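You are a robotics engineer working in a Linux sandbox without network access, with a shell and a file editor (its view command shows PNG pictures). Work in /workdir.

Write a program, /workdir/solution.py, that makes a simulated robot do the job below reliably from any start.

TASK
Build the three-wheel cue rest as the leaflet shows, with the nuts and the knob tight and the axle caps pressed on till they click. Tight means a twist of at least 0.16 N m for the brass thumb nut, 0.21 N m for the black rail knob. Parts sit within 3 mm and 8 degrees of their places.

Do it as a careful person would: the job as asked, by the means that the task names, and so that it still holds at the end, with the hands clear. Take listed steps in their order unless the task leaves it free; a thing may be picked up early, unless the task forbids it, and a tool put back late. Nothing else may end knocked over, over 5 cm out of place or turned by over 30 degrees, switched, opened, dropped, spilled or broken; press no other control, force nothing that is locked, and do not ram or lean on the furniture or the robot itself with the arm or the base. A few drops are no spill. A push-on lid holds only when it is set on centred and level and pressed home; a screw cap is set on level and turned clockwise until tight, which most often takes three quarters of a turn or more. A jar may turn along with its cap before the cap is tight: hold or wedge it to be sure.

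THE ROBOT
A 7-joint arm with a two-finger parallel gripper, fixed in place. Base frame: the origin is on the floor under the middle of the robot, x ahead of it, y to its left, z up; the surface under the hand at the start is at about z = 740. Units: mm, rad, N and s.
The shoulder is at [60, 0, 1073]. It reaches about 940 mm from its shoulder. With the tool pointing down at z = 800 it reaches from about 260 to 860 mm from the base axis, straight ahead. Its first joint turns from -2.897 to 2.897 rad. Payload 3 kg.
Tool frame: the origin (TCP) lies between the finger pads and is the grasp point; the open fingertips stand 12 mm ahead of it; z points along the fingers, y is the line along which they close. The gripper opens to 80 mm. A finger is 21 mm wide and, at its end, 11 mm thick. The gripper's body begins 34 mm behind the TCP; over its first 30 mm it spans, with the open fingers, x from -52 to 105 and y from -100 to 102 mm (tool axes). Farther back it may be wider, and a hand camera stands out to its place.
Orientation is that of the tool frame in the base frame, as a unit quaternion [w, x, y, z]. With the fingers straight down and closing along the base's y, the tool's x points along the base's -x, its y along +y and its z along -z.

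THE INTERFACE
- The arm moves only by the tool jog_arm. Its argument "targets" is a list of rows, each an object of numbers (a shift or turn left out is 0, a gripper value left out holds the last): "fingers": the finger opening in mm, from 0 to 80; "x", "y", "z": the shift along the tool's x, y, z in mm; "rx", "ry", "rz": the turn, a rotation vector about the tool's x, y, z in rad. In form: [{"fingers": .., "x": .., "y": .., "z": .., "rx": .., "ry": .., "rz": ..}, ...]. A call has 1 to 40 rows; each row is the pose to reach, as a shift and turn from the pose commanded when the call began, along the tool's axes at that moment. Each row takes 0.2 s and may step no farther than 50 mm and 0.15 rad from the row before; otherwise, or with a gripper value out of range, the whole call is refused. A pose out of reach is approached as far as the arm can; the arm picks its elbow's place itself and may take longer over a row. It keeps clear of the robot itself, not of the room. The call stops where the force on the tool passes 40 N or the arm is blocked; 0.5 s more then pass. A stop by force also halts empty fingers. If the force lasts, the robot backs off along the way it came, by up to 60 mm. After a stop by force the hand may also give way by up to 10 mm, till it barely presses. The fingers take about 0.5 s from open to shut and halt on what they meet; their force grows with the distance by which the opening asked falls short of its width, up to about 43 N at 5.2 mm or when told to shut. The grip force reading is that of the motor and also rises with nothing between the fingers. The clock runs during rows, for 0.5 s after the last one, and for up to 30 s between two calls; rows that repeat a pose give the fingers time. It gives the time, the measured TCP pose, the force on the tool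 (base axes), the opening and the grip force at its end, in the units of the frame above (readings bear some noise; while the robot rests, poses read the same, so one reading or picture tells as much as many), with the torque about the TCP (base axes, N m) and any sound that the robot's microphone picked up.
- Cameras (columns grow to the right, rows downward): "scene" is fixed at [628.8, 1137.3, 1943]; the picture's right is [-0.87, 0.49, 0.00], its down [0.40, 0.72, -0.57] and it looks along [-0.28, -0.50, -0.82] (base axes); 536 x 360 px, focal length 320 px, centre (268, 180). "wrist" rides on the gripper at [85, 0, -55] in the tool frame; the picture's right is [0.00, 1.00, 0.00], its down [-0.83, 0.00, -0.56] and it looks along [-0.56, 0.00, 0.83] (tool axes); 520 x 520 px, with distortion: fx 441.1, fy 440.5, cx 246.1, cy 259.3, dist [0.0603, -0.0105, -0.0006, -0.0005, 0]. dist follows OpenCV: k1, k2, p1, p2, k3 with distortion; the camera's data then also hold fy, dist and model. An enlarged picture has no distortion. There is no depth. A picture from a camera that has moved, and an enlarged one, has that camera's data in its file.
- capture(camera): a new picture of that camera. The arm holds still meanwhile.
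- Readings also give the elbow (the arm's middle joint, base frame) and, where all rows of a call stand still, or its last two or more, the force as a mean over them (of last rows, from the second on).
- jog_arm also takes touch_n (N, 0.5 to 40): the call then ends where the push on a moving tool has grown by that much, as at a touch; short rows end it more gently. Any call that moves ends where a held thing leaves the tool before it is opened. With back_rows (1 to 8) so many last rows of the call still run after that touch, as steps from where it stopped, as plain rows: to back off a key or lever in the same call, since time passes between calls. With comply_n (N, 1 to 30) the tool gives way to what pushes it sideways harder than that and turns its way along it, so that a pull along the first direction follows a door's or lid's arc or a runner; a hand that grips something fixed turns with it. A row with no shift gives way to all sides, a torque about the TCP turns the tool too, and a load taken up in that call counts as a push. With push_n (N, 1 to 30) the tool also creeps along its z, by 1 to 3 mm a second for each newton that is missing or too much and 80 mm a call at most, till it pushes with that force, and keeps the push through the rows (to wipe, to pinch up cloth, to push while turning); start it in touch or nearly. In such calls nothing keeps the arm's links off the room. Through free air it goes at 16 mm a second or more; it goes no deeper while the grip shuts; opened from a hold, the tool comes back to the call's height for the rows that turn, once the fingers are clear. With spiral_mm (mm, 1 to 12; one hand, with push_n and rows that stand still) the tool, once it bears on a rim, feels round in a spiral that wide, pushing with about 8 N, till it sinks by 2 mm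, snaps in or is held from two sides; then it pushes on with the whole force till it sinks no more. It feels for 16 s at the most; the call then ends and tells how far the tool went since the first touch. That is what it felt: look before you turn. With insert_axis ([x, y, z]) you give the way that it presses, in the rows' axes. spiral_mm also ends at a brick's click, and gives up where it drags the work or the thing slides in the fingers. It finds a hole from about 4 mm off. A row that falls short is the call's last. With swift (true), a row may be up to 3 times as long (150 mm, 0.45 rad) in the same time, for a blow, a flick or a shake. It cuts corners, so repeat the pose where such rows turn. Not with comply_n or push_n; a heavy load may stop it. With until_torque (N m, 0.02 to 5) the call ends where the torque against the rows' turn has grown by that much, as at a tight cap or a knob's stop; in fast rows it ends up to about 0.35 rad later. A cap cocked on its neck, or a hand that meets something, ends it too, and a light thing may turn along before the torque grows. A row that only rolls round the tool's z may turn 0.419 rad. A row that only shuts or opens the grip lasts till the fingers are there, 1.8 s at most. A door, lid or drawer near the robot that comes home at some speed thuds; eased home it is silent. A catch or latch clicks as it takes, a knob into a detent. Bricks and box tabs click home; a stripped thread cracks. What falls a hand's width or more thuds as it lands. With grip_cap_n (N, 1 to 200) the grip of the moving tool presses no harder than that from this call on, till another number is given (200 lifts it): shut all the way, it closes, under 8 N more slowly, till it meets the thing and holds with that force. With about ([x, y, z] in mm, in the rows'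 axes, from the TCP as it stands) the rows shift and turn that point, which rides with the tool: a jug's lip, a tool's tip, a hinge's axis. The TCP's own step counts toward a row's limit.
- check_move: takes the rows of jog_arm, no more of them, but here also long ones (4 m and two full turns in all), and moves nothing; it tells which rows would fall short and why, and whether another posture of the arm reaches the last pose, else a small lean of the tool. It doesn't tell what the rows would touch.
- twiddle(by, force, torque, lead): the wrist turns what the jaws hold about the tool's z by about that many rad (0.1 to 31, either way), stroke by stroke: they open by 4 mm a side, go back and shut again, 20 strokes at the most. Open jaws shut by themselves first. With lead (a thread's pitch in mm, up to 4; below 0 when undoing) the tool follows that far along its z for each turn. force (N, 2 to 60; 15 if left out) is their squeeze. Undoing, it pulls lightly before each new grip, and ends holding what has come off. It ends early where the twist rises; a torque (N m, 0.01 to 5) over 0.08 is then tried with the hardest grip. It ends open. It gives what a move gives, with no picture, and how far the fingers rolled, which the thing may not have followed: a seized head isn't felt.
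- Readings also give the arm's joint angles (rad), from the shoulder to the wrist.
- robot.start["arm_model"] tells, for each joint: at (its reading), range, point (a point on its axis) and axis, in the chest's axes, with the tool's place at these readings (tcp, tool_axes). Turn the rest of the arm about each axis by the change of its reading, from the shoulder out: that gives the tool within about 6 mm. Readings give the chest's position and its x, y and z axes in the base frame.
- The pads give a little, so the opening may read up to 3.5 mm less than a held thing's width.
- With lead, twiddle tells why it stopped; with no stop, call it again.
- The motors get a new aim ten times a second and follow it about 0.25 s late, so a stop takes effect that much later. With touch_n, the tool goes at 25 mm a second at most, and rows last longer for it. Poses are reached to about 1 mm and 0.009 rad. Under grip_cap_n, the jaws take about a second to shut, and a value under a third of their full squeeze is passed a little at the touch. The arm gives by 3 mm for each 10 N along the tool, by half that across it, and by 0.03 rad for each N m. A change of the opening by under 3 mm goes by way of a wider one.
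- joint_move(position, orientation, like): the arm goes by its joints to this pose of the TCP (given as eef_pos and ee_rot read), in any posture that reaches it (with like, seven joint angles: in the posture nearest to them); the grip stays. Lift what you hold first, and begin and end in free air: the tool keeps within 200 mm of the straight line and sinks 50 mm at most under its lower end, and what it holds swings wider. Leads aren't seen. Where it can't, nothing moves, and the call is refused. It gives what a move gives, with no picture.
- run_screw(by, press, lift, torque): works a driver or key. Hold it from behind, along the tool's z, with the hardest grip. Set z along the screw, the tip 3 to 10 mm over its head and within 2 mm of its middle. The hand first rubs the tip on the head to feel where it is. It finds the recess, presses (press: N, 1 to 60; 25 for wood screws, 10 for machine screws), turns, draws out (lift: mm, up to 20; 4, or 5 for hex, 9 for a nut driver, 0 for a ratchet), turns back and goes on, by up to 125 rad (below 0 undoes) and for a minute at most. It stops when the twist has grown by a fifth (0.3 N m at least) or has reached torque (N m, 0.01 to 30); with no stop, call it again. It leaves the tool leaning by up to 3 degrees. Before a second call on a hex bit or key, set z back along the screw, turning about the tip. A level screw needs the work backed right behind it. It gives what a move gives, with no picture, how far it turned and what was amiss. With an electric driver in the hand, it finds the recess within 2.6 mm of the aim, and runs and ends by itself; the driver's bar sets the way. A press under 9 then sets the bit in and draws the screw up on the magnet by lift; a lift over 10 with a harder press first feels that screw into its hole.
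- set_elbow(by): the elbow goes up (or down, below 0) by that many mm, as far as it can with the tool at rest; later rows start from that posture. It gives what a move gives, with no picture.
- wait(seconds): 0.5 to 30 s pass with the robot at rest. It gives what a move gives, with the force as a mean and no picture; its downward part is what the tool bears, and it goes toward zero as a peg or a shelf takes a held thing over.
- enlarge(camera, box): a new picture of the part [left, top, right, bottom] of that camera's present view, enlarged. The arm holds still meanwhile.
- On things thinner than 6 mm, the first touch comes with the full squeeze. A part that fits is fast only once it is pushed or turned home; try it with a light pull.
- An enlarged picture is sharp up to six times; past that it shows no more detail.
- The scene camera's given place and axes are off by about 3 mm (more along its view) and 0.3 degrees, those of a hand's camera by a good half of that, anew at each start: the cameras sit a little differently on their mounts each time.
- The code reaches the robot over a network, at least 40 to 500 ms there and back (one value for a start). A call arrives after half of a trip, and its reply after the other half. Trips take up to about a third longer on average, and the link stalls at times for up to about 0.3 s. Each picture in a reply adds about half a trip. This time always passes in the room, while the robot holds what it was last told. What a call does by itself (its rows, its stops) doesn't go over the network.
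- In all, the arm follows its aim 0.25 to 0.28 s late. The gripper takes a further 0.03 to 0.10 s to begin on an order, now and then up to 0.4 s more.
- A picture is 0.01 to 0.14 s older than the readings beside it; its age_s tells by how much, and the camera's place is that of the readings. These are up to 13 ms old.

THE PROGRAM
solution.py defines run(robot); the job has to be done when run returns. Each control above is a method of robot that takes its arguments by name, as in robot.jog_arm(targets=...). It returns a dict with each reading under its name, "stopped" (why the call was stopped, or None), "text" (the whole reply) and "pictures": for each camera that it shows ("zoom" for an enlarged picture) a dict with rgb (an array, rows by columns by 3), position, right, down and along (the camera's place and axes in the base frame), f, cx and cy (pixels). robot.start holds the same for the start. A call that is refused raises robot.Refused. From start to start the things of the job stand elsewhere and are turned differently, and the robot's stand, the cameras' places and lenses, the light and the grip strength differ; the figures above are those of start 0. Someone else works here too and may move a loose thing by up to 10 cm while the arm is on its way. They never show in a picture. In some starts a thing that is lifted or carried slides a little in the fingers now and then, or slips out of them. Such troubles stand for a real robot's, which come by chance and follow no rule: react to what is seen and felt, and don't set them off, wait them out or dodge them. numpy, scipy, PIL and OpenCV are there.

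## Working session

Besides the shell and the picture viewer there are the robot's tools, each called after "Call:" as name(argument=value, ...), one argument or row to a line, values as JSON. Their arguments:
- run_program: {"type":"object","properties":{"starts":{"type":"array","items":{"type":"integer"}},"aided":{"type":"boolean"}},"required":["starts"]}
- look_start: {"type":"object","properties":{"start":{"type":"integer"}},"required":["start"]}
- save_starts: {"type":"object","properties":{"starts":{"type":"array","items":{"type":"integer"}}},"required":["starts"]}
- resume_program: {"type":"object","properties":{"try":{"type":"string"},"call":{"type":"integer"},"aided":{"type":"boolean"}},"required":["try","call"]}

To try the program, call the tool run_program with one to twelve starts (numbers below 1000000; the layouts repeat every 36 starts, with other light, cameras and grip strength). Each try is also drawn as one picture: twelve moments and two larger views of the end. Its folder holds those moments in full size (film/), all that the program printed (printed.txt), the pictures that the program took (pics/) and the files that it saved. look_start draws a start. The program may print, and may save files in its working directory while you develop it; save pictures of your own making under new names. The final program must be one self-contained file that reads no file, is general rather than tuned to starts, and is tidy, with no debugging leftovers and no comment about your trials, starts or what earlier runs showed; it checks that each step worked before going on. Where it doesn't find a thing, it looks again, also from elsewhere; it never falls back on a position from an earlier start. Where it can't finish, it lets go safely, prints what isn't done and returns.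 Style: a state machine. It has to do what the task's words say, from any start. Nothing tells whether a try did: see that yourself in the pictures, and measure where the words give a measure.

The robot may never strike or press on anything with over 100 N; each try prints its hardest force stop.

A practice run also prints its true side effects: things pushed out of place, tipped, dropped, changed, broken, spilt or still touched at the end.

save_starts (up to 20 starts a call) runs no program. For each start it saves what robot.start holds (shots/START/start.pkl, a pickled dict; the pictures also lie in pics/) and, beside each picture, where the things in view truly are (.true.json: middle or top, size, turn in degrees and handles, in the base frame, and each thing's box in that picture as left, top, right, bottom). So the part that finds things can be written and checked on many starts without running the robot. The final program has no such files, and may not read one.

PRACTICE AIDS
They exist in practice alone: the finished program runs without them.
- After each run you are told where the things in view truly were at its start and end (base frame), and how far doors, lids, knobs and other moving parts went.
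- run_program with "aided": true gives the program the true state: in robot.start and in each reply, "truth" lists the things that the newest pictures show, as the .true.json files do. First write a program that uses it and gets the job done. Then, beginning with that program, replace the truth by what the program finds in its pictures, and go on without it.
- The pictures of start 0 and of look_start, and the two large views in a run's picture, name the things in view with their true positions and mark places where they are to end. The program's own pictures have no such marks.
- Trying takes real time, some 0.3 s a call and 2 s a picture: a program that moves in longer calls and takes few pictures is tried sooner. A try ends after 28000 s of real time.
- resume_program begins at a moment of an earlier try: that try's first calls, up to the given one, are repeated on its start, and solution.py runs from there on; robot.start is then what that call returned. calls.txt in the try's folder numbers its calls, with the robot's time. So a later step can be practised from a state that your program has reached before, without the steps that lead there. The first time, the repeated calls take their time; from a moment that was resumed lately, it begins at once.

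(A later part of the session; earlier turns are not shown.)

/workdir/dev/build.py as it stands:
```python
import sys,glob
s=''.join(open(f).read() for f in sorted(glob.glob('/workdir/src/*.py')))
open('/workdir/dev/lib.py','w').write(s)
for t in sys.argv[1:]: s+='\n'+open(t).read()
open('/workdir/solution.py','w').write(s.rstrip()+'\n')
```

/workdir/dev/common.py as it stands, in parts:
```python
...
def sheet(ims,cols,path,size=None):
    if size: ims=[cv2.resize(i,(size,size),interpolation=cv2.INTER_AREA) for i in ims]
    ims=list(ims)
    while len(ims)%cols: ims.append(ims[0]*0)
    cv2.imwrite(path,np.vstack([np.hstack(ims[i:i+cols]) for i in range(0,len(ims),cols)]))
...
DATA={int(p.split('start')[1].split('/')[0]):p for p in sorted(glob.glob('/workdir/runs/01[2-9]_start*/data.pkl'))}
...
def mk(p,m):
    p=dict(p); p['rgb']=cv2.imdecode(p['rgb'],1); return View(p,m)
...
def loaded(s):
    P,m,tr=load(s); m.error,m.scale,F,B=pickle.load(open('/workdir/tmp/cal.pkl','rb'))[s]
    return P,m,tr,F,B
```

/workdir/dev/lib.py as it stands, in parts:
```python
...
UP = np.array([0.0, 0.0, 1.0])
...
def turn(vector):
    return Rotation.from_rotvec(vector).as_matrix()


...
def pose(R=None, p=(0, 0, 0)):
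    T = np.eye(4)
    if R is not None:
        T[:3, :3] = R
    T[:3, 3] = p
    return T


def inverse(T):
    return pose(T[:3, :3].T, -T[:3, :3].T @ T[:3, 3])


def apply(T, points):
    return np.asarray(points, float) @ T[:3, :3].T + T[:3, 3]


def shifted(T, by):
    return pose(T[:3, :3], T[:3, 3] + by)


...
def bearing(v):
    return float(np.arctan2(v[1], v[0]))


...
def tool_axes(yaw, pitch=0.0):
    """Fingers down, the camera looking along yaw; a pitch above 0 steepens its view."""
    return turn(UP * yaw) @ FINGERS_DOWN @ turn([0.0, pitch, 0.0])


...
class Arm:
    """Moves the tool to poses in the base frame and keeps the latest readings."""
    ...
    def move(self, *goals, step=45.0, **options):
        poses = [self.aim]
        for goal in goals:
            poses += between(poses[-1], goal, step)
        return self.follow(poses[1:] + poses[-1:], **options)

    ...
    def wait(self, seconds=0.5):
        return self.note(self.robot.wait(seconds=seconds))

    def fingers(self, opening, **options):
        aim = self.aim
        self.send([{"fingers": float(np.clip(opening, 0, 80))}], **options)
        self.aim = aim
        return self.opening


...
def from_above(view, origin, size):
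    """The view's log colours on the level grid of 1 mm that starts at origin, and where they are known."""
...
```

View /workdir/tmp/a.jpg

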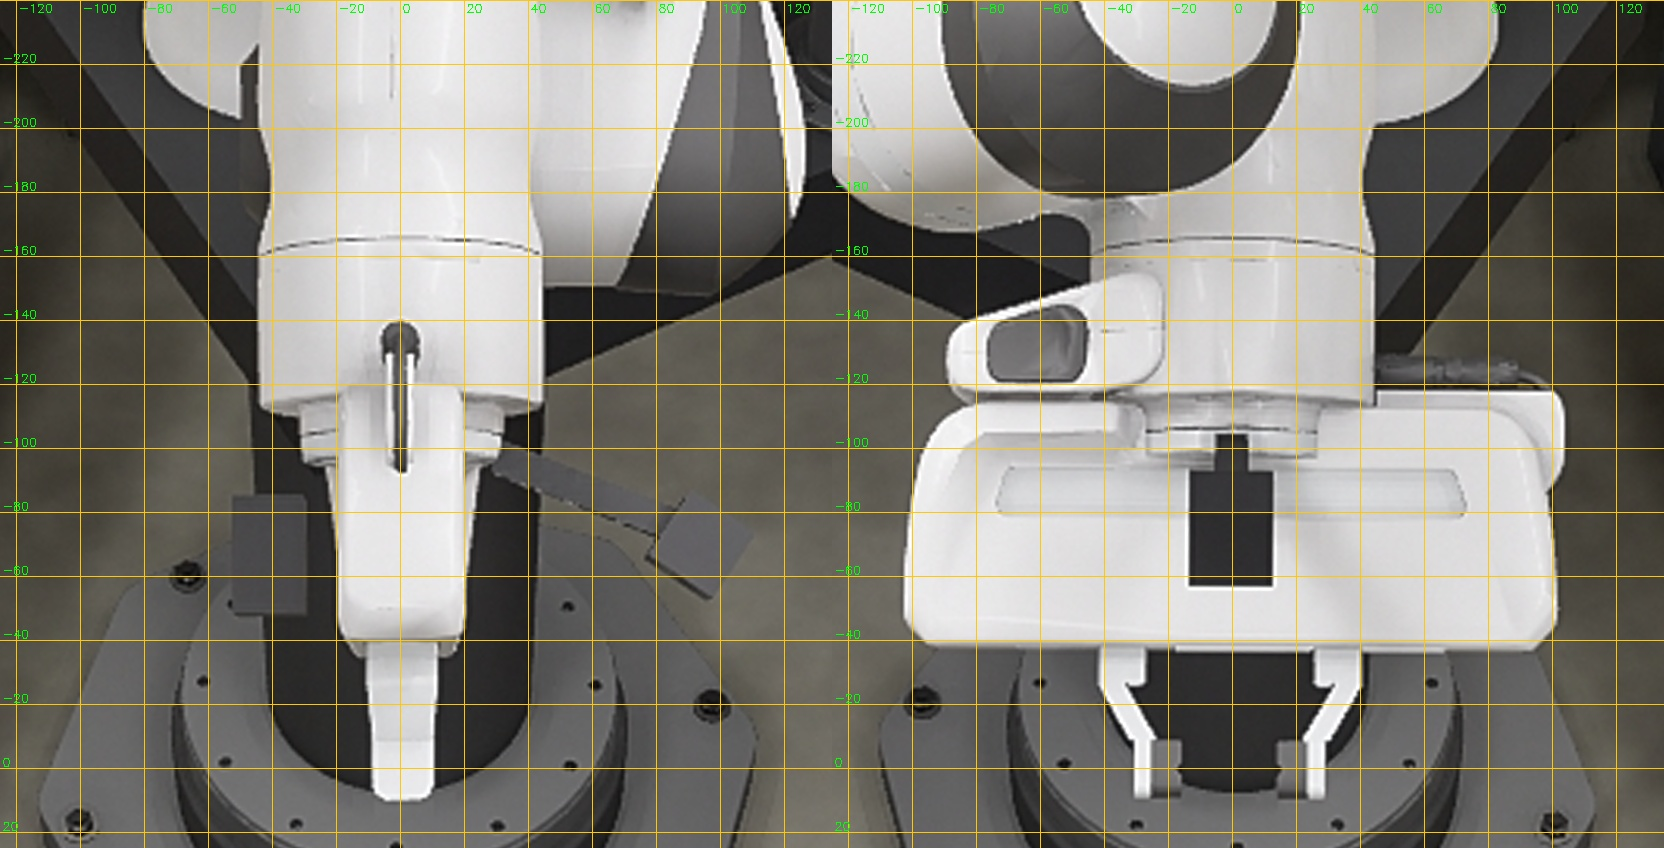

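```bash
cd /workdir
cat > dev/e_touch.py <<'E'
def run(robot):
    a=Arm(robot); p=np.array([440.,-430,749])
    p=np.array([480.,-470,749])
    for op,pitch,roll in ((10,0,0),(40,0,0),(10,.4,0),(10,-.4,0),(10,-.7,0),(30,0,.2)):
        R=tool_axes(bearing(p),pitch)@turn([roll,0,0])
        a.fingers(op); a.move(pose(R,p+UP*60)); a.move(pose(R,p+UP*24),pose(R,p+UP*24))
        a.move(pose(R,p+UP*5),step=1,touch_n=3); o=a.wait(1)
        z=np.mean([a.wait()['eef_pos'][2] for i in range(3)])
        print(op,pitch,roll,'tcp above board',round(z-749,2),'model',round(12*np.cos(pitch)+10.5*abs(np.sin(pitch)),2),a.force.round(1),a.pose[2,:3].round(3))
        a.move(shifted(a.aim,UP*40))
E
python3 dev/build.py dev/e_touch.py; python3 - <<'E'
import sys
sys.path.insert(0,'/workdir/dev')
from common import *
P,m,tr,F,B=loaded(0); print(apply(inverse(B),[480,-470,749])); print(sorted(round(np.hypot(t['centre'][0]-480,t['centre'][1]+470)) for t in tr))
E
```

```text
[  88.991 -130.883    0.034]
[68, 89, 104, 153, 160, 164, 168, 209, 216, 222, 234, 240, 249, 277, 288, 298, 316, 327, 342, 358, 384, 397, 485]
```

Call:
run_program(
  starts=[0],
  aided=true,
)

```text
start 0: the program ran to its end; ended at 74 s after 54 calls; force stops 1, the hardest at 40 N; side effects: none; picture: runs/015_start0/film.png
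truly, at the start (base frame, mm): blue slide arm middle [813.0, -278.0, 757.0], turned -147.0 degrees; wide steel washer middle [562.0, -138.0, 758.0], turned -135.0 degrees; white nylon spacer middle [419.0, -441.0, 753.0], turned -141.0 degrees; blue slide arm middle [675.0, -124.0, 766.0], turned 71.0 degrees; wide steel washer middle [605.0, -180.0, 758.0], turned -135.0 degrees; blue slide arm middle [713.0, -241.0, 766.0], turned -116.0 degrees; wide steel washer middle [647.0, -223.0, 758.0], turned -135.0 degrees; white nylon spacer middle [566.0, -446.0, 753.0], turned 13.0 degrees; orange rest wheel middle [402.0, -401.0, 754.0], turned -7.0 degrees; rail clamp bar middle [643.0, -13.0, 754.0], turned 175.0 degrees; brass thumb nut middle [626.0, -424.0, 748.0], turned -50.0 degrees; black rail knob middle [306.0, -305.0, 753.0], turned 140.0 degrees; cue rest frame middle [506.0, -308.0, 773.0], turned -135.0 degrees; cue rest board middle [511.0, -313.0, 750.0], turned -135.0 degrees
truly, at the end (base frame, mm): blue slide arm middle [813.0, -278.0, 757.0], turned -147.0 degrees; white nylon spacer middle [419.0, -441.0, 753.0], turned -141.0 degrees; blue slide arm middle [675.0, -124.0, 766.0], turned 71.0 degrees; blue slide arm middle [713.0, -241.0, 766.0], turned -116.0 degrees; white nylon spacer middle [566.0, -446.0, 753.0], turned 13.0 degrees; rail clamp bar middle [643.0, -13.0, 754.0], turned 175.0 degrees; cue rest frame middle [506.0, -308.0, 773.0], turned -135.0 degrees; cue rest board middle [511.0, -313.0, 750.0], turned -135.0 degrees; cue rest leaflet middle [652.0, -589.0, 873.0], turned -132.0 degrees
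10 0 0 tcp above board 12.0 model 12.0 [-0.2  0.1  0.9] [ 0.  0. -1.]
40 0 0 tcp above board 12.1 model 12.0 [ 0.3  0.6 -0.4] [ 0.  0. -1.]
10 0.4 0 tcp above board 15.1 model 15.14 [-0.7  0.1  0.4] [ 0.386 -0.002 -0.922]
10 -0.4 0 tcp above board 15.2 model 15.14 [-0.7  0.  -0.6] [-0.385  0.002 -0.923]
10 -0.7 0 tcp above board 33.3 model 15.94 [0.2 0.1 0.6] [-0.64   0.003 -0.768]
30 0 0.2 tcp above board 17.5 model 12.0 [-1.3 -0.6  0.3] [-0.001 -0.197 -0.98 ]
```

View /workdir/runs/015_start0/film.png

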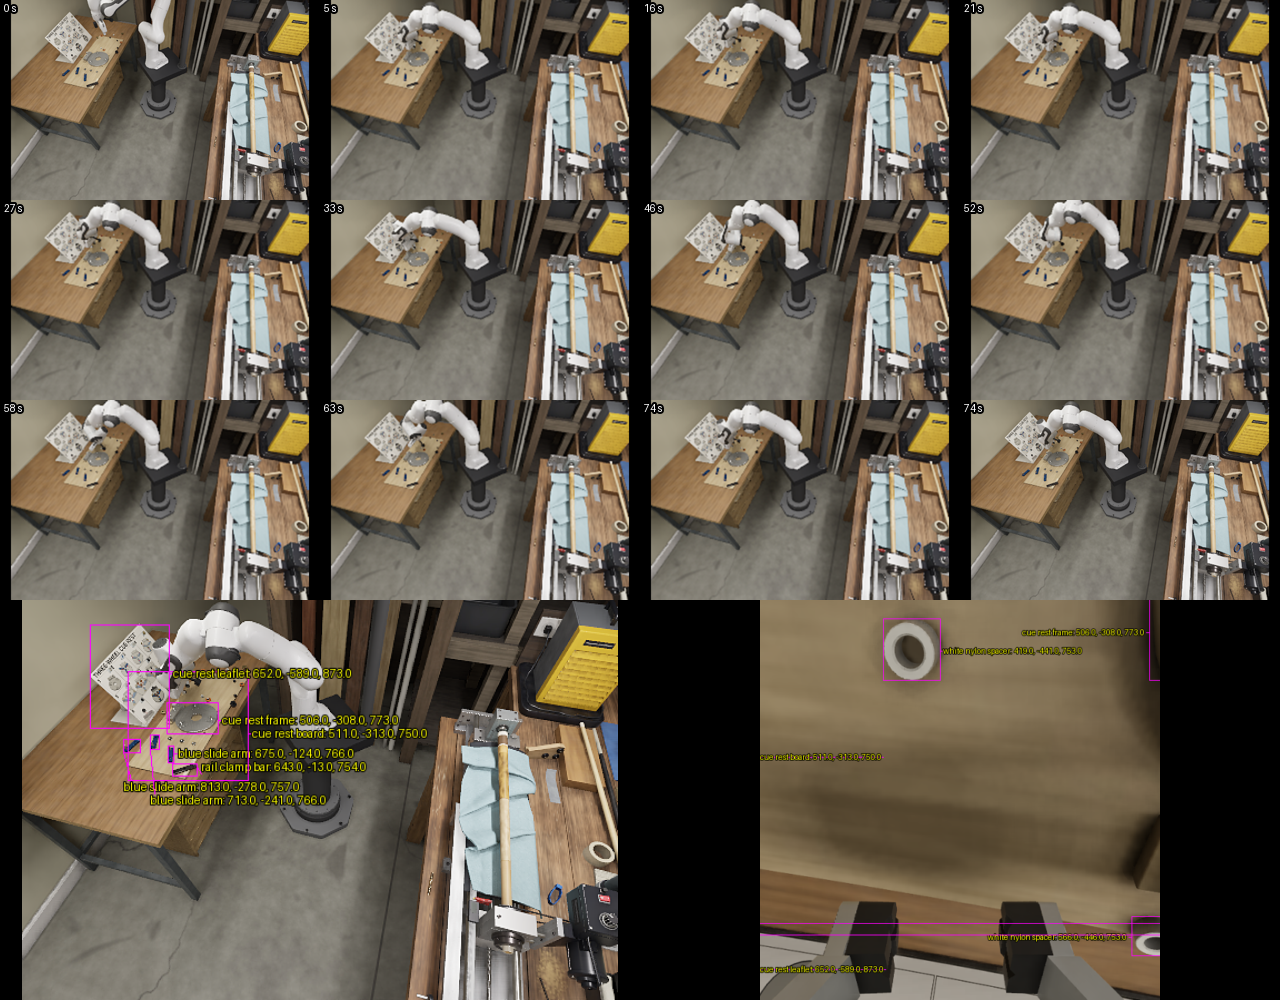

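```bash
cd /workdir && grep -n -i "stop" runs/015_start0/calls.txt | head; sed -n 36,42p runs/015_start0/calls.txt | cut -c1-250
```

```text
36 51.8 s jog_arm
37 52.6 s jog_arm
38 54.0 s jog_arm
39 55.0 s jog_arm
40 56.0 s jog_arm
41 57.6 s wait
42 58.7 s wait
```

```bash
cd /workdir
cat runs/01[23]_start*/log.txt | grep -o "\['.*" | sed 's/[0-9.-]\+/N/g' | sort | uniq -c | sort -rn | cut -c1-420 | head -12; echo; grep -h "push\|down:\|grip\|lifted" runs/008_start18/log.txt | cut -c1-330 | head -34; grep -h "cap" runs/008_start18/log.txt | cut -c1-200
```

```text
arm grip wrist_force: [-0.3, 0.0, 0.3] | mean force: [-0.01, 0.1, -0.21] | moment: [-0.01, -0.02, 0.0] | grip_width: 18.8 | gripper_force: 25.8
  lifted wrist_force: [0.0, -0.5, -0.5] | mean force: [-0.24, -0.16, 0.23] | moment: [0.02, 0.0, 0.0] | grip_width: 18.8 | gripper_force: 25.7
  down: above seat [ 0.56  0.07 -0.17] wrist_force: [-0.1, -0.2, 0.0] | moment: [0.0, -0.07, -0.05] | grip_width: 18.8 | gripper_force: 25.5 | stopped in row 15: the force on the tool changed by as much as was asked; the commanded pose now lies on the row's line, as far along as the tool got
washer grip wrist_force: [-0.4, -0.1, 0.1] | mean force: [0.16, -0.24, 0.17] | moment: [-0.01, 0.0, -0.01] | grip_width: 18.8 | gripper_force: 25.7
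  lifted wrist_force: [0.0, -0.8, -0.2] | mean force: [-0.27, 0.02, 0.42] | moment: [0.02, -0.04, -0.01] | grip_width: 18.8 | gripper_force: 25.5
  down: above seat [0.5  0.61 2.71] wrist_force: [3.8, -0.9, 0.4] | moment: [-0.01, -0.02, 0.0] | grip_width: 18.8 | gripper_force: 25.8
nut grip wrist_force: [-0.7, -0.3, 0.6] | mean force: [0.2, 0.14, -0.05] | moment: [0.03, 0.0, -0.01] | grip_width: 24.5 | gripper_force: 26.1
  lifted wrist_force: [0.9, -0.1, -0.3] | mean force: [-0.38, -0.2, 0.39] | moment: [0.05, 0.01, -0.02] | grip_width: 24.5 | gripper_force: 25.9
  down: above seat [0.79 0.16 5.42] wrist_force: [-0.7, -1.7, -0.9] | moment: [0.04, 0.05, 0.05] | grip_width: 24.5 | gripper_force: 25.7 | stopped in row 6: the force on the tool changed by as much as was asked; the commanded pose now lies on the row's line, as far along as the tool got
  twiddle 62 [429.1 187.5 793.9] 3.6954791316435798 wrist_force: [-0.1, -0.6, 0.9] | mean force: [0.11, 0.11, -0.26] | moment: [-0.02, -0.04, 0.0] | grip_width: 38.5 | gripper_force: 0.0 | fingers rolled: 17.802 | strokes: 7
  twiddle 61 [429.5 187.8 790.7] 3.6836186146560226 wrist_force: [-0.6, -0.4, -0.5] | mean force: [0.12, 0.03, 0.2] | moment: [0.0, 0.02, -0.02] | grip_width: 38.5 | gripper_force: 0.0 | fingers rolled: 15.708 | strokes: 6
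  twiddle 70 [427.8 185.4 790.6] 3.4308704702989776 wrist_force: [-0.1, 0.0, 0.0] | mean force: [-0.32, 0.0, 0.04] | moment: [-0.02, 0.04, -0.01] | grip_width: 38.8 | gripper_force: 0.1 | fingers rolled: 15.708 | strokes: 7
  twiddle 58 [429.  187.1 790.2] -0.16001614081669402 wrist_force: [-0.4, 0.2, -1.2] | mean force: [0.01, 0.18, 0.03] | moment: [-0.01, 0.03, 0.03] | grip_width: 39.5 | gripper_force: 0.0 | fingers rolled: 7.714 | strokes: 6 | stopped: the twist at the wrist rose to the torque asked for
spacer grip wrist_force: [-1.0, 0.0, 0.3] | mean force: [0.2, -0.28, 0.08] | moment: [0.01, -0.01, -0.01] | grip_width: 13.7 | gripper_force: 26.4
  lifted wrist_force: [-0.5, -1.0, -0.6] | mean force: [-0.2, 0.08, 0.46] | moment: [0.04, -0.01, 0.01] | grip_width: 13.7 | gripper_force: 25.4
  down: above seat [0.61 0.73 0.08] wrist_force: [0.4, -0.4, 1.4] | moment: [0.04, -0.03, 0.02] | grip_width: 13.7 | gripper_force: 25.8 | stopped in row 16: the force on the tool changed by as much as was asked; the commanded pose now lies on the row's line, as far along as the tool got
wheel grip wrist_force: [0.0, 0.2, 1.2] | mean force: [-0.3, 0.57, 1.69] | moment: [0.02, -0.03, 0.0] | grip_width: 24.5 | gripper_force: 25.8
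  lifted wrist_force: [-0.3, -0.7, 0.0] | mean force: [-0.35, 0.1, 0.42] | moment: [-0.02, 0.0, -0.01] | grip_width: 24.5 | gripper_force: 25.6
  down: above seat [-0.01  0.47  5.84] wrist_force: [0.8, -0.6, -0.4] | moment: [-0.02, -0.04, -0.04] | grip_width: 24.5 | gripper_force: 25.5 | stopped in row 9: the force on the tool changed by as much as was asked; the commanded pose now lies on the row's line, as far along as the tool got
cap grip wrist_force: [0.6, 1.1, -0.1] | mean force: [0.08, 0.23, -0.05] | moment: [-0.02, 0.04, -0.03] | grip_width: 14.0 | gripper_force: 26.1
  lifted wrist_force: [0.3, -0.2, 1.1] | mean force: [-0.39, 0.12, 0.51] | moment: [0.02, 0.01, 0.04] | grip_width: 14.0 | gripper_force: 26.3
  down: above seat [0.92 0.64 6.12] wrist_force: [0.0, -0.9, 1.7] | moment: [-0.02, -0.01, -0.01] | grip_width: 14.0 | gripper_force: 25.6 | stopped in row 3: the force on the tool changed by as much as was asked; the commanded pose now lies on the row's line, as far along as the tool got
  push 6 [ 0.36  0.31 23.56] wrist_force: [-3.5, -1.8, 4.3] | mean force: [-2.04, -1.3, 3.85] | moment: [-0.04, 0.03, 0.0] | grip_width: 14.0 | gripper_force: 25.8 | heard: snap
  push 10 [ 0.46  0.31 23.56] wrist_force: [-4.7, -2.9, 10.1] | mean force: [-4.98, -2.44, 9.57] | moment: [-0.05, 0.06, 0.01] | grip_width: 14.0 | gripper_force: 26.1
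  push 15 [ 0.56  0.53 23.46] wrist_force: [-6.4, -3.2, 14.6] | mean force: [-6.35, -3.46, 14.74] | moment: [-0.02, 0.08, 0.03] | grip_width: 14.0 | gripper_force: 26.7
  push 20 [ 1.53  0.55 18.76] wrist_force: [-3.2, -4.8, 18.2] | mean force: [-4.08, -3.22, 16.55] | moment: [-0.04, 0.03, 0.02] | grip_width: 14.0 | gripper_force: 25.8
  push 28 [ 1.63  0.65 18.66] wrist_force: [-5.8, -5.4, 29.4] | mean force: [-5.37, -5.44, 27.65] | moment: [-0.07, 0.09, 0.01] | grip_width: 14.1 | gripper_force: 26.1
bar grip wrist_force: [-0.3, -0.1, -0.5] | mean force: [-0.39, 0.02, 0.13] | moment: [0.01, 0.03, 0.01] | grip_width: 21.7 | gripper_force: 26.0
  lifted wrist_force: [0.5, -0.8, -1.7] | mean force: [-0.34, -0.66, -0.96] | moment: [-0.01, 0.02, 0.02] | grip_width: 21.7 | gripper_force: 25.8
  down: above seat [ 1.02  0.94 23.44] wrist_force: [-0.8, -0.1, -0.2] | moment: [-0.02, 0.02, 0.02] | grip_width: 21.7 | gripper_force: 26.5 | stopped in row 3: the force on the tool changed by as much as was asked; the commanded pose now lies on the row's line, as far along as the tool got
knob grip wrist_force: [-0.2, -0.7, 0.0] | mean force: [-0.1, 0.21, 0.12] | moment: [0.02, -0.01, 0.04] | grip_width: 32.0 | gripper_force: 25.7
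  lifted wrist_force: [0.1, 0.1, 0.7] | mean force: [-0.04, -0.12, 0.5] | moment: [0.03, 0.03, -0.04] | grip_width: 32.0 | gripper_force: 26.7
  down: above seat [ 0.41  0.73 13.74] wrist_force: [0.1, -0.7, -0.1] | moment: [0.0, 0.0, -0.01] | grip_width: 32.0 | gripper_force: 26.1 | stopped in row 2: the force on the tool changed by as much as was asked; the commanded pose now lies on the row's line, as far along as the tool got
  twiddle 63 [620.5 191.7 819.6] 3.591630430697545 wrist_force: [0.1, -0.2, -0.3] | mean force: [0.74, -0.35, -0.24] | moment: [-0.03, -0.01, 0.0] | grip_width: 50.2 | gripper_force: 0.1 | fingers rolled: 14.172 | strokes: 7
cap at [688.63 -83.87 745.94] [0.01 0.01 1.  ] [0.54 0.69]
cap grip wrist_force: [0.6, 1.1, -0.1] | mean force: [0.08, 0.23, -0.05] | moment: [-0.02, 0.04, -0.03] | grip_width: 14.0 | gripper_force: 26.1
cap at [479.36 187.39 795.43] [0.   0.01 1.  ] [0.6  0.71]
```

```bash
cd /workdir && cat dev/e_screw2.py | sed -n 1,60p; cut -c1-260 runs/010_start18/log.txt | head -30
```

```text
import time
LOG=open('log.txt','w')
np.set_printoptions(precision=2,suppress=True,linewidth=170)
t0=time.time()
def log(*a): print(round(time.time()-t0),*a,file=LOG,flush=True)
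def odd(o): return [l for l in o['text'].split('\n') if 'heard' in l or 'stopped' in l]
def run(robot):
    a=Arm(robot)
    log(a.reply['text'])
    for k in range(16):
        o=a.send([{'rz':.05},{'rz':.1},{'rz':.1}]); ms=[o['moment'][2]]; s=odd(o)
        for j in range(3): o=a.wait(.5); ms.append(o['moment'][2]); s+=odd(o)
        log(round(posture(a.pose)[0],3),ms,round(np.mean(ms),3),o['grip_width'],s)
        robot.enlarge(camera='wrist',box=[106,240,386,520])
    log(o['text'])
    a.send([{'fingers':33}]); a.send([{'fingers':0}])
    for k in range(8):
        o=a.send([{'rz':.05},{'rz':.1},{'rz':.1}]); ms=[o['moment'][2]]; s=odd(o)
        for j in range(3): o=a.wait(.5); ms.append(o['moment'][2]); s+=odd(o)
        log('again',round(posture(a.pose)[0],3),ms,round(np.mean(ms),3),o['grip_width'],s)
        robot.enlarge(camera='wrist',box=[106,240,386,520])
137 clock: 269.5
eef_pos: [430.9, 189.4, 791.0]
ee_rot: [0.003, -0.625, 0.78, -0.002]
wrist_force: [0.1, -1.4, 0.1]
moment: [0.04, -0.03, 0.03]
grip_width: 24.2
gripper_force: 26.1
joint angles: [0.59, 0.274, -0.093, 2.653, 0.115, 0.208, -0.963]
elbow: [201.5, 85.0, 1356.8]
joints allow a turn about the tool's z of: [3.84, -3.665]
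chest position: [-0.1, -0.0, 1073.0]
chest axes: [[1.0, 0.0, 0.0], [0.0, 1.0, 0.0], [0.0, 0.0, 1.0]]
stopped in row 7: the torque grew by the amount asked; the commanded pose is now the measured one
148 0.782 [0.05, 0.04, 0.06, 0.03] 0.045 24.2 []
161 0.685 [0.08, 0.07, 0.0, 0.04] 0.048 24.2 []
170 0.583 [0.06, 0.01, 0.03, 0.02] 0.03 24.2 []
180 0.488 [0.15, 0.02, 0.09, -0.03] 0.058 24.2 []
191 0.386 [0.15, 0.1, 0.08, 0.06] 0.098 24.2 []
206 0.285 [0.14, 0.04, 0.12, 0.08] 0.095 24.6 []
221 0.191 [0.22, 0.11, 0.09, 0.01] 0.108 25.0 []
234 0.088 [0.13, 0.11, 0.09, -0.02] 0.077 25.1 []
247 -0.017 [0.0, -0.05, 0.03, -0.02] -0.01 25.0 []
260 -0.116 [-0.05, -0.05, -0.08, -0.02] -0.05 24.6 []
271 -0.212 [0.15, 0.07, 0.1, 0.04] 0.09 24.6 []
284 -0.313 [0.18, 0.14, 0.03, 0.09] 0.11 24.7 []
297 -0.415 [0.08, 0.04, 0.01, 0.04] 0.042 25.2 []
309 -0.517 [0.0, 0.03, -0.01, -0.01] 0.002 25.2 []
318 -0.613 [0.04, -0.02, 0.01, 0.0] 0.008 24.5 []
329 -0.712 [0.14, 0.09, 0.0, 0.02] 0.062 24.4 []
330 clock: 358.1
```

```bash
cd /workdir && export OMP_NUM_THREADS=1 OPENBLAS_NUM_THREADS=1 && python3 - <<'E'
import sys
sys.path.insert(0,'/workdir/dev')
from common import *
ims=[]
for s in sorted(DATA):
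    P,m,tr,F,B=loaded(s)
    org=B@pose(None,[-200,200,0]); size=(110,170)
    best=None
    for l,p,t in P:
        if l==('survey',300) and p['f']>500:
            v=mk(p,m); c,k=from_above(v,org,size)
            if best is None or k.sum()>best[1].sum(): best=(c,k)
    c,k=best
    ref=np.median(c[80:105,10:140][k[80:105,10:140]],0)
    lab=c[65:77,30:130].reshape(-1,3)-ref; L=lab.mean(1)
    hi=np.median(lab[L>np.percentile(L,60)],0); lo=np.median(lab[L<np.percentile(L,15)],0); tb=np.median(c[25:55].reshape(-1,3),0)-ref; fl=np.median(c[:8].reshape(-1,3),0)-ref
    f=lambda a:np.array([a[0]-a[1],a[1]-a[2],a.mean()]).round(2)
    print(s,'label',f(hi),'text',f(lo),'table',f(tb),'floor',f(fl))
    ims.append(cv2.resize(np.clip((np.exp(c)-8)*1.2,0,255).astype(np.uint8)[...,::-1],None,fx=2,fy=2))
sheet(ims,5,'tmp/a.jpg')
E
```

```text
0 label [-0.07 -0.1   0.27] text [-0.03 -0.06 -0.73] table [ 0.11  0.03 -0.25] floor [-0.08 -0.14 -0.32]
1 label [-0.08 -0.1   0.28] text [-0.05 -0.08 -0.44] table [ 0.1   0.03 -0.28] floor [-0.08 -0.13 -0.32]
2 label [-0.06 -0.1   0.2 ] text [-0.06 -0.08 -0.57] table [-0.05 -0.   -0.35] floor [-0.09 -0.13 -0.29]
3 label [-0.08 -0.11  0.29] text [-0.03 -0.01 -0.62] table [ 0.11  0.04 -0.29] floor [-0.09 -0.14 -0.38]
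4 label [-0.08 -0.1   0.2 ] text [-0.04 -0.07 -0.87] table [ 0.1   0.03 -0.27] floor [-0.08 -0.13 -0.32]
5 label [-0.09 -0.09  0.31] text [-0.07 -0.06 -0.48] table [ 0.1   0.05 -0.26] floor [-0.08 -0.12 -0.33]
6 label [-0.08 -0.09  0.27] text [-0.09 -0.09 -0.68] table [ 0.1   0.05 -0.27] floor [-0.1  -0.14 -0.43]
7 label [ 0.17 -0.06  0.37] text [ 0.15 -0.05 -0.32] table [ 0.34  0.09 -0.11] floor [ 0.17 -0.07 -0.2 ]
8 label [-0.08 -0.1   0.28] text [-0.04 -0.05 -0.71] table [ 0.1   0.03 -0.28] floor [-0.1  -0.14 -0.36]
9 label [-0.08 -0.09  0.28] text [-0.06 -0.08 -0.34] table [ 0.1   0.04 -0.27] floor [-0.1  -0.13 -0.36]
10 label [-0.08 -0.1   0.28] text [-0.06 -0.07 -0.41] table [ 0.1   0.03 -0.29] floor [-0.09 -0.13 -0.37]
11 label [-0.08 -0.11  0.28] text [-0.49 -0.29 -0.9 ] table [ 0.09  0.01 -0.21] floor [-0.08 -0.12 -0.35]
12 label [-0.06 -0.11  0.26] text [-0.05 -0.09 -0.36] table [ 0.1   0.01 -0.2 ] floor [-0.07 -0.14 -0.33]
```

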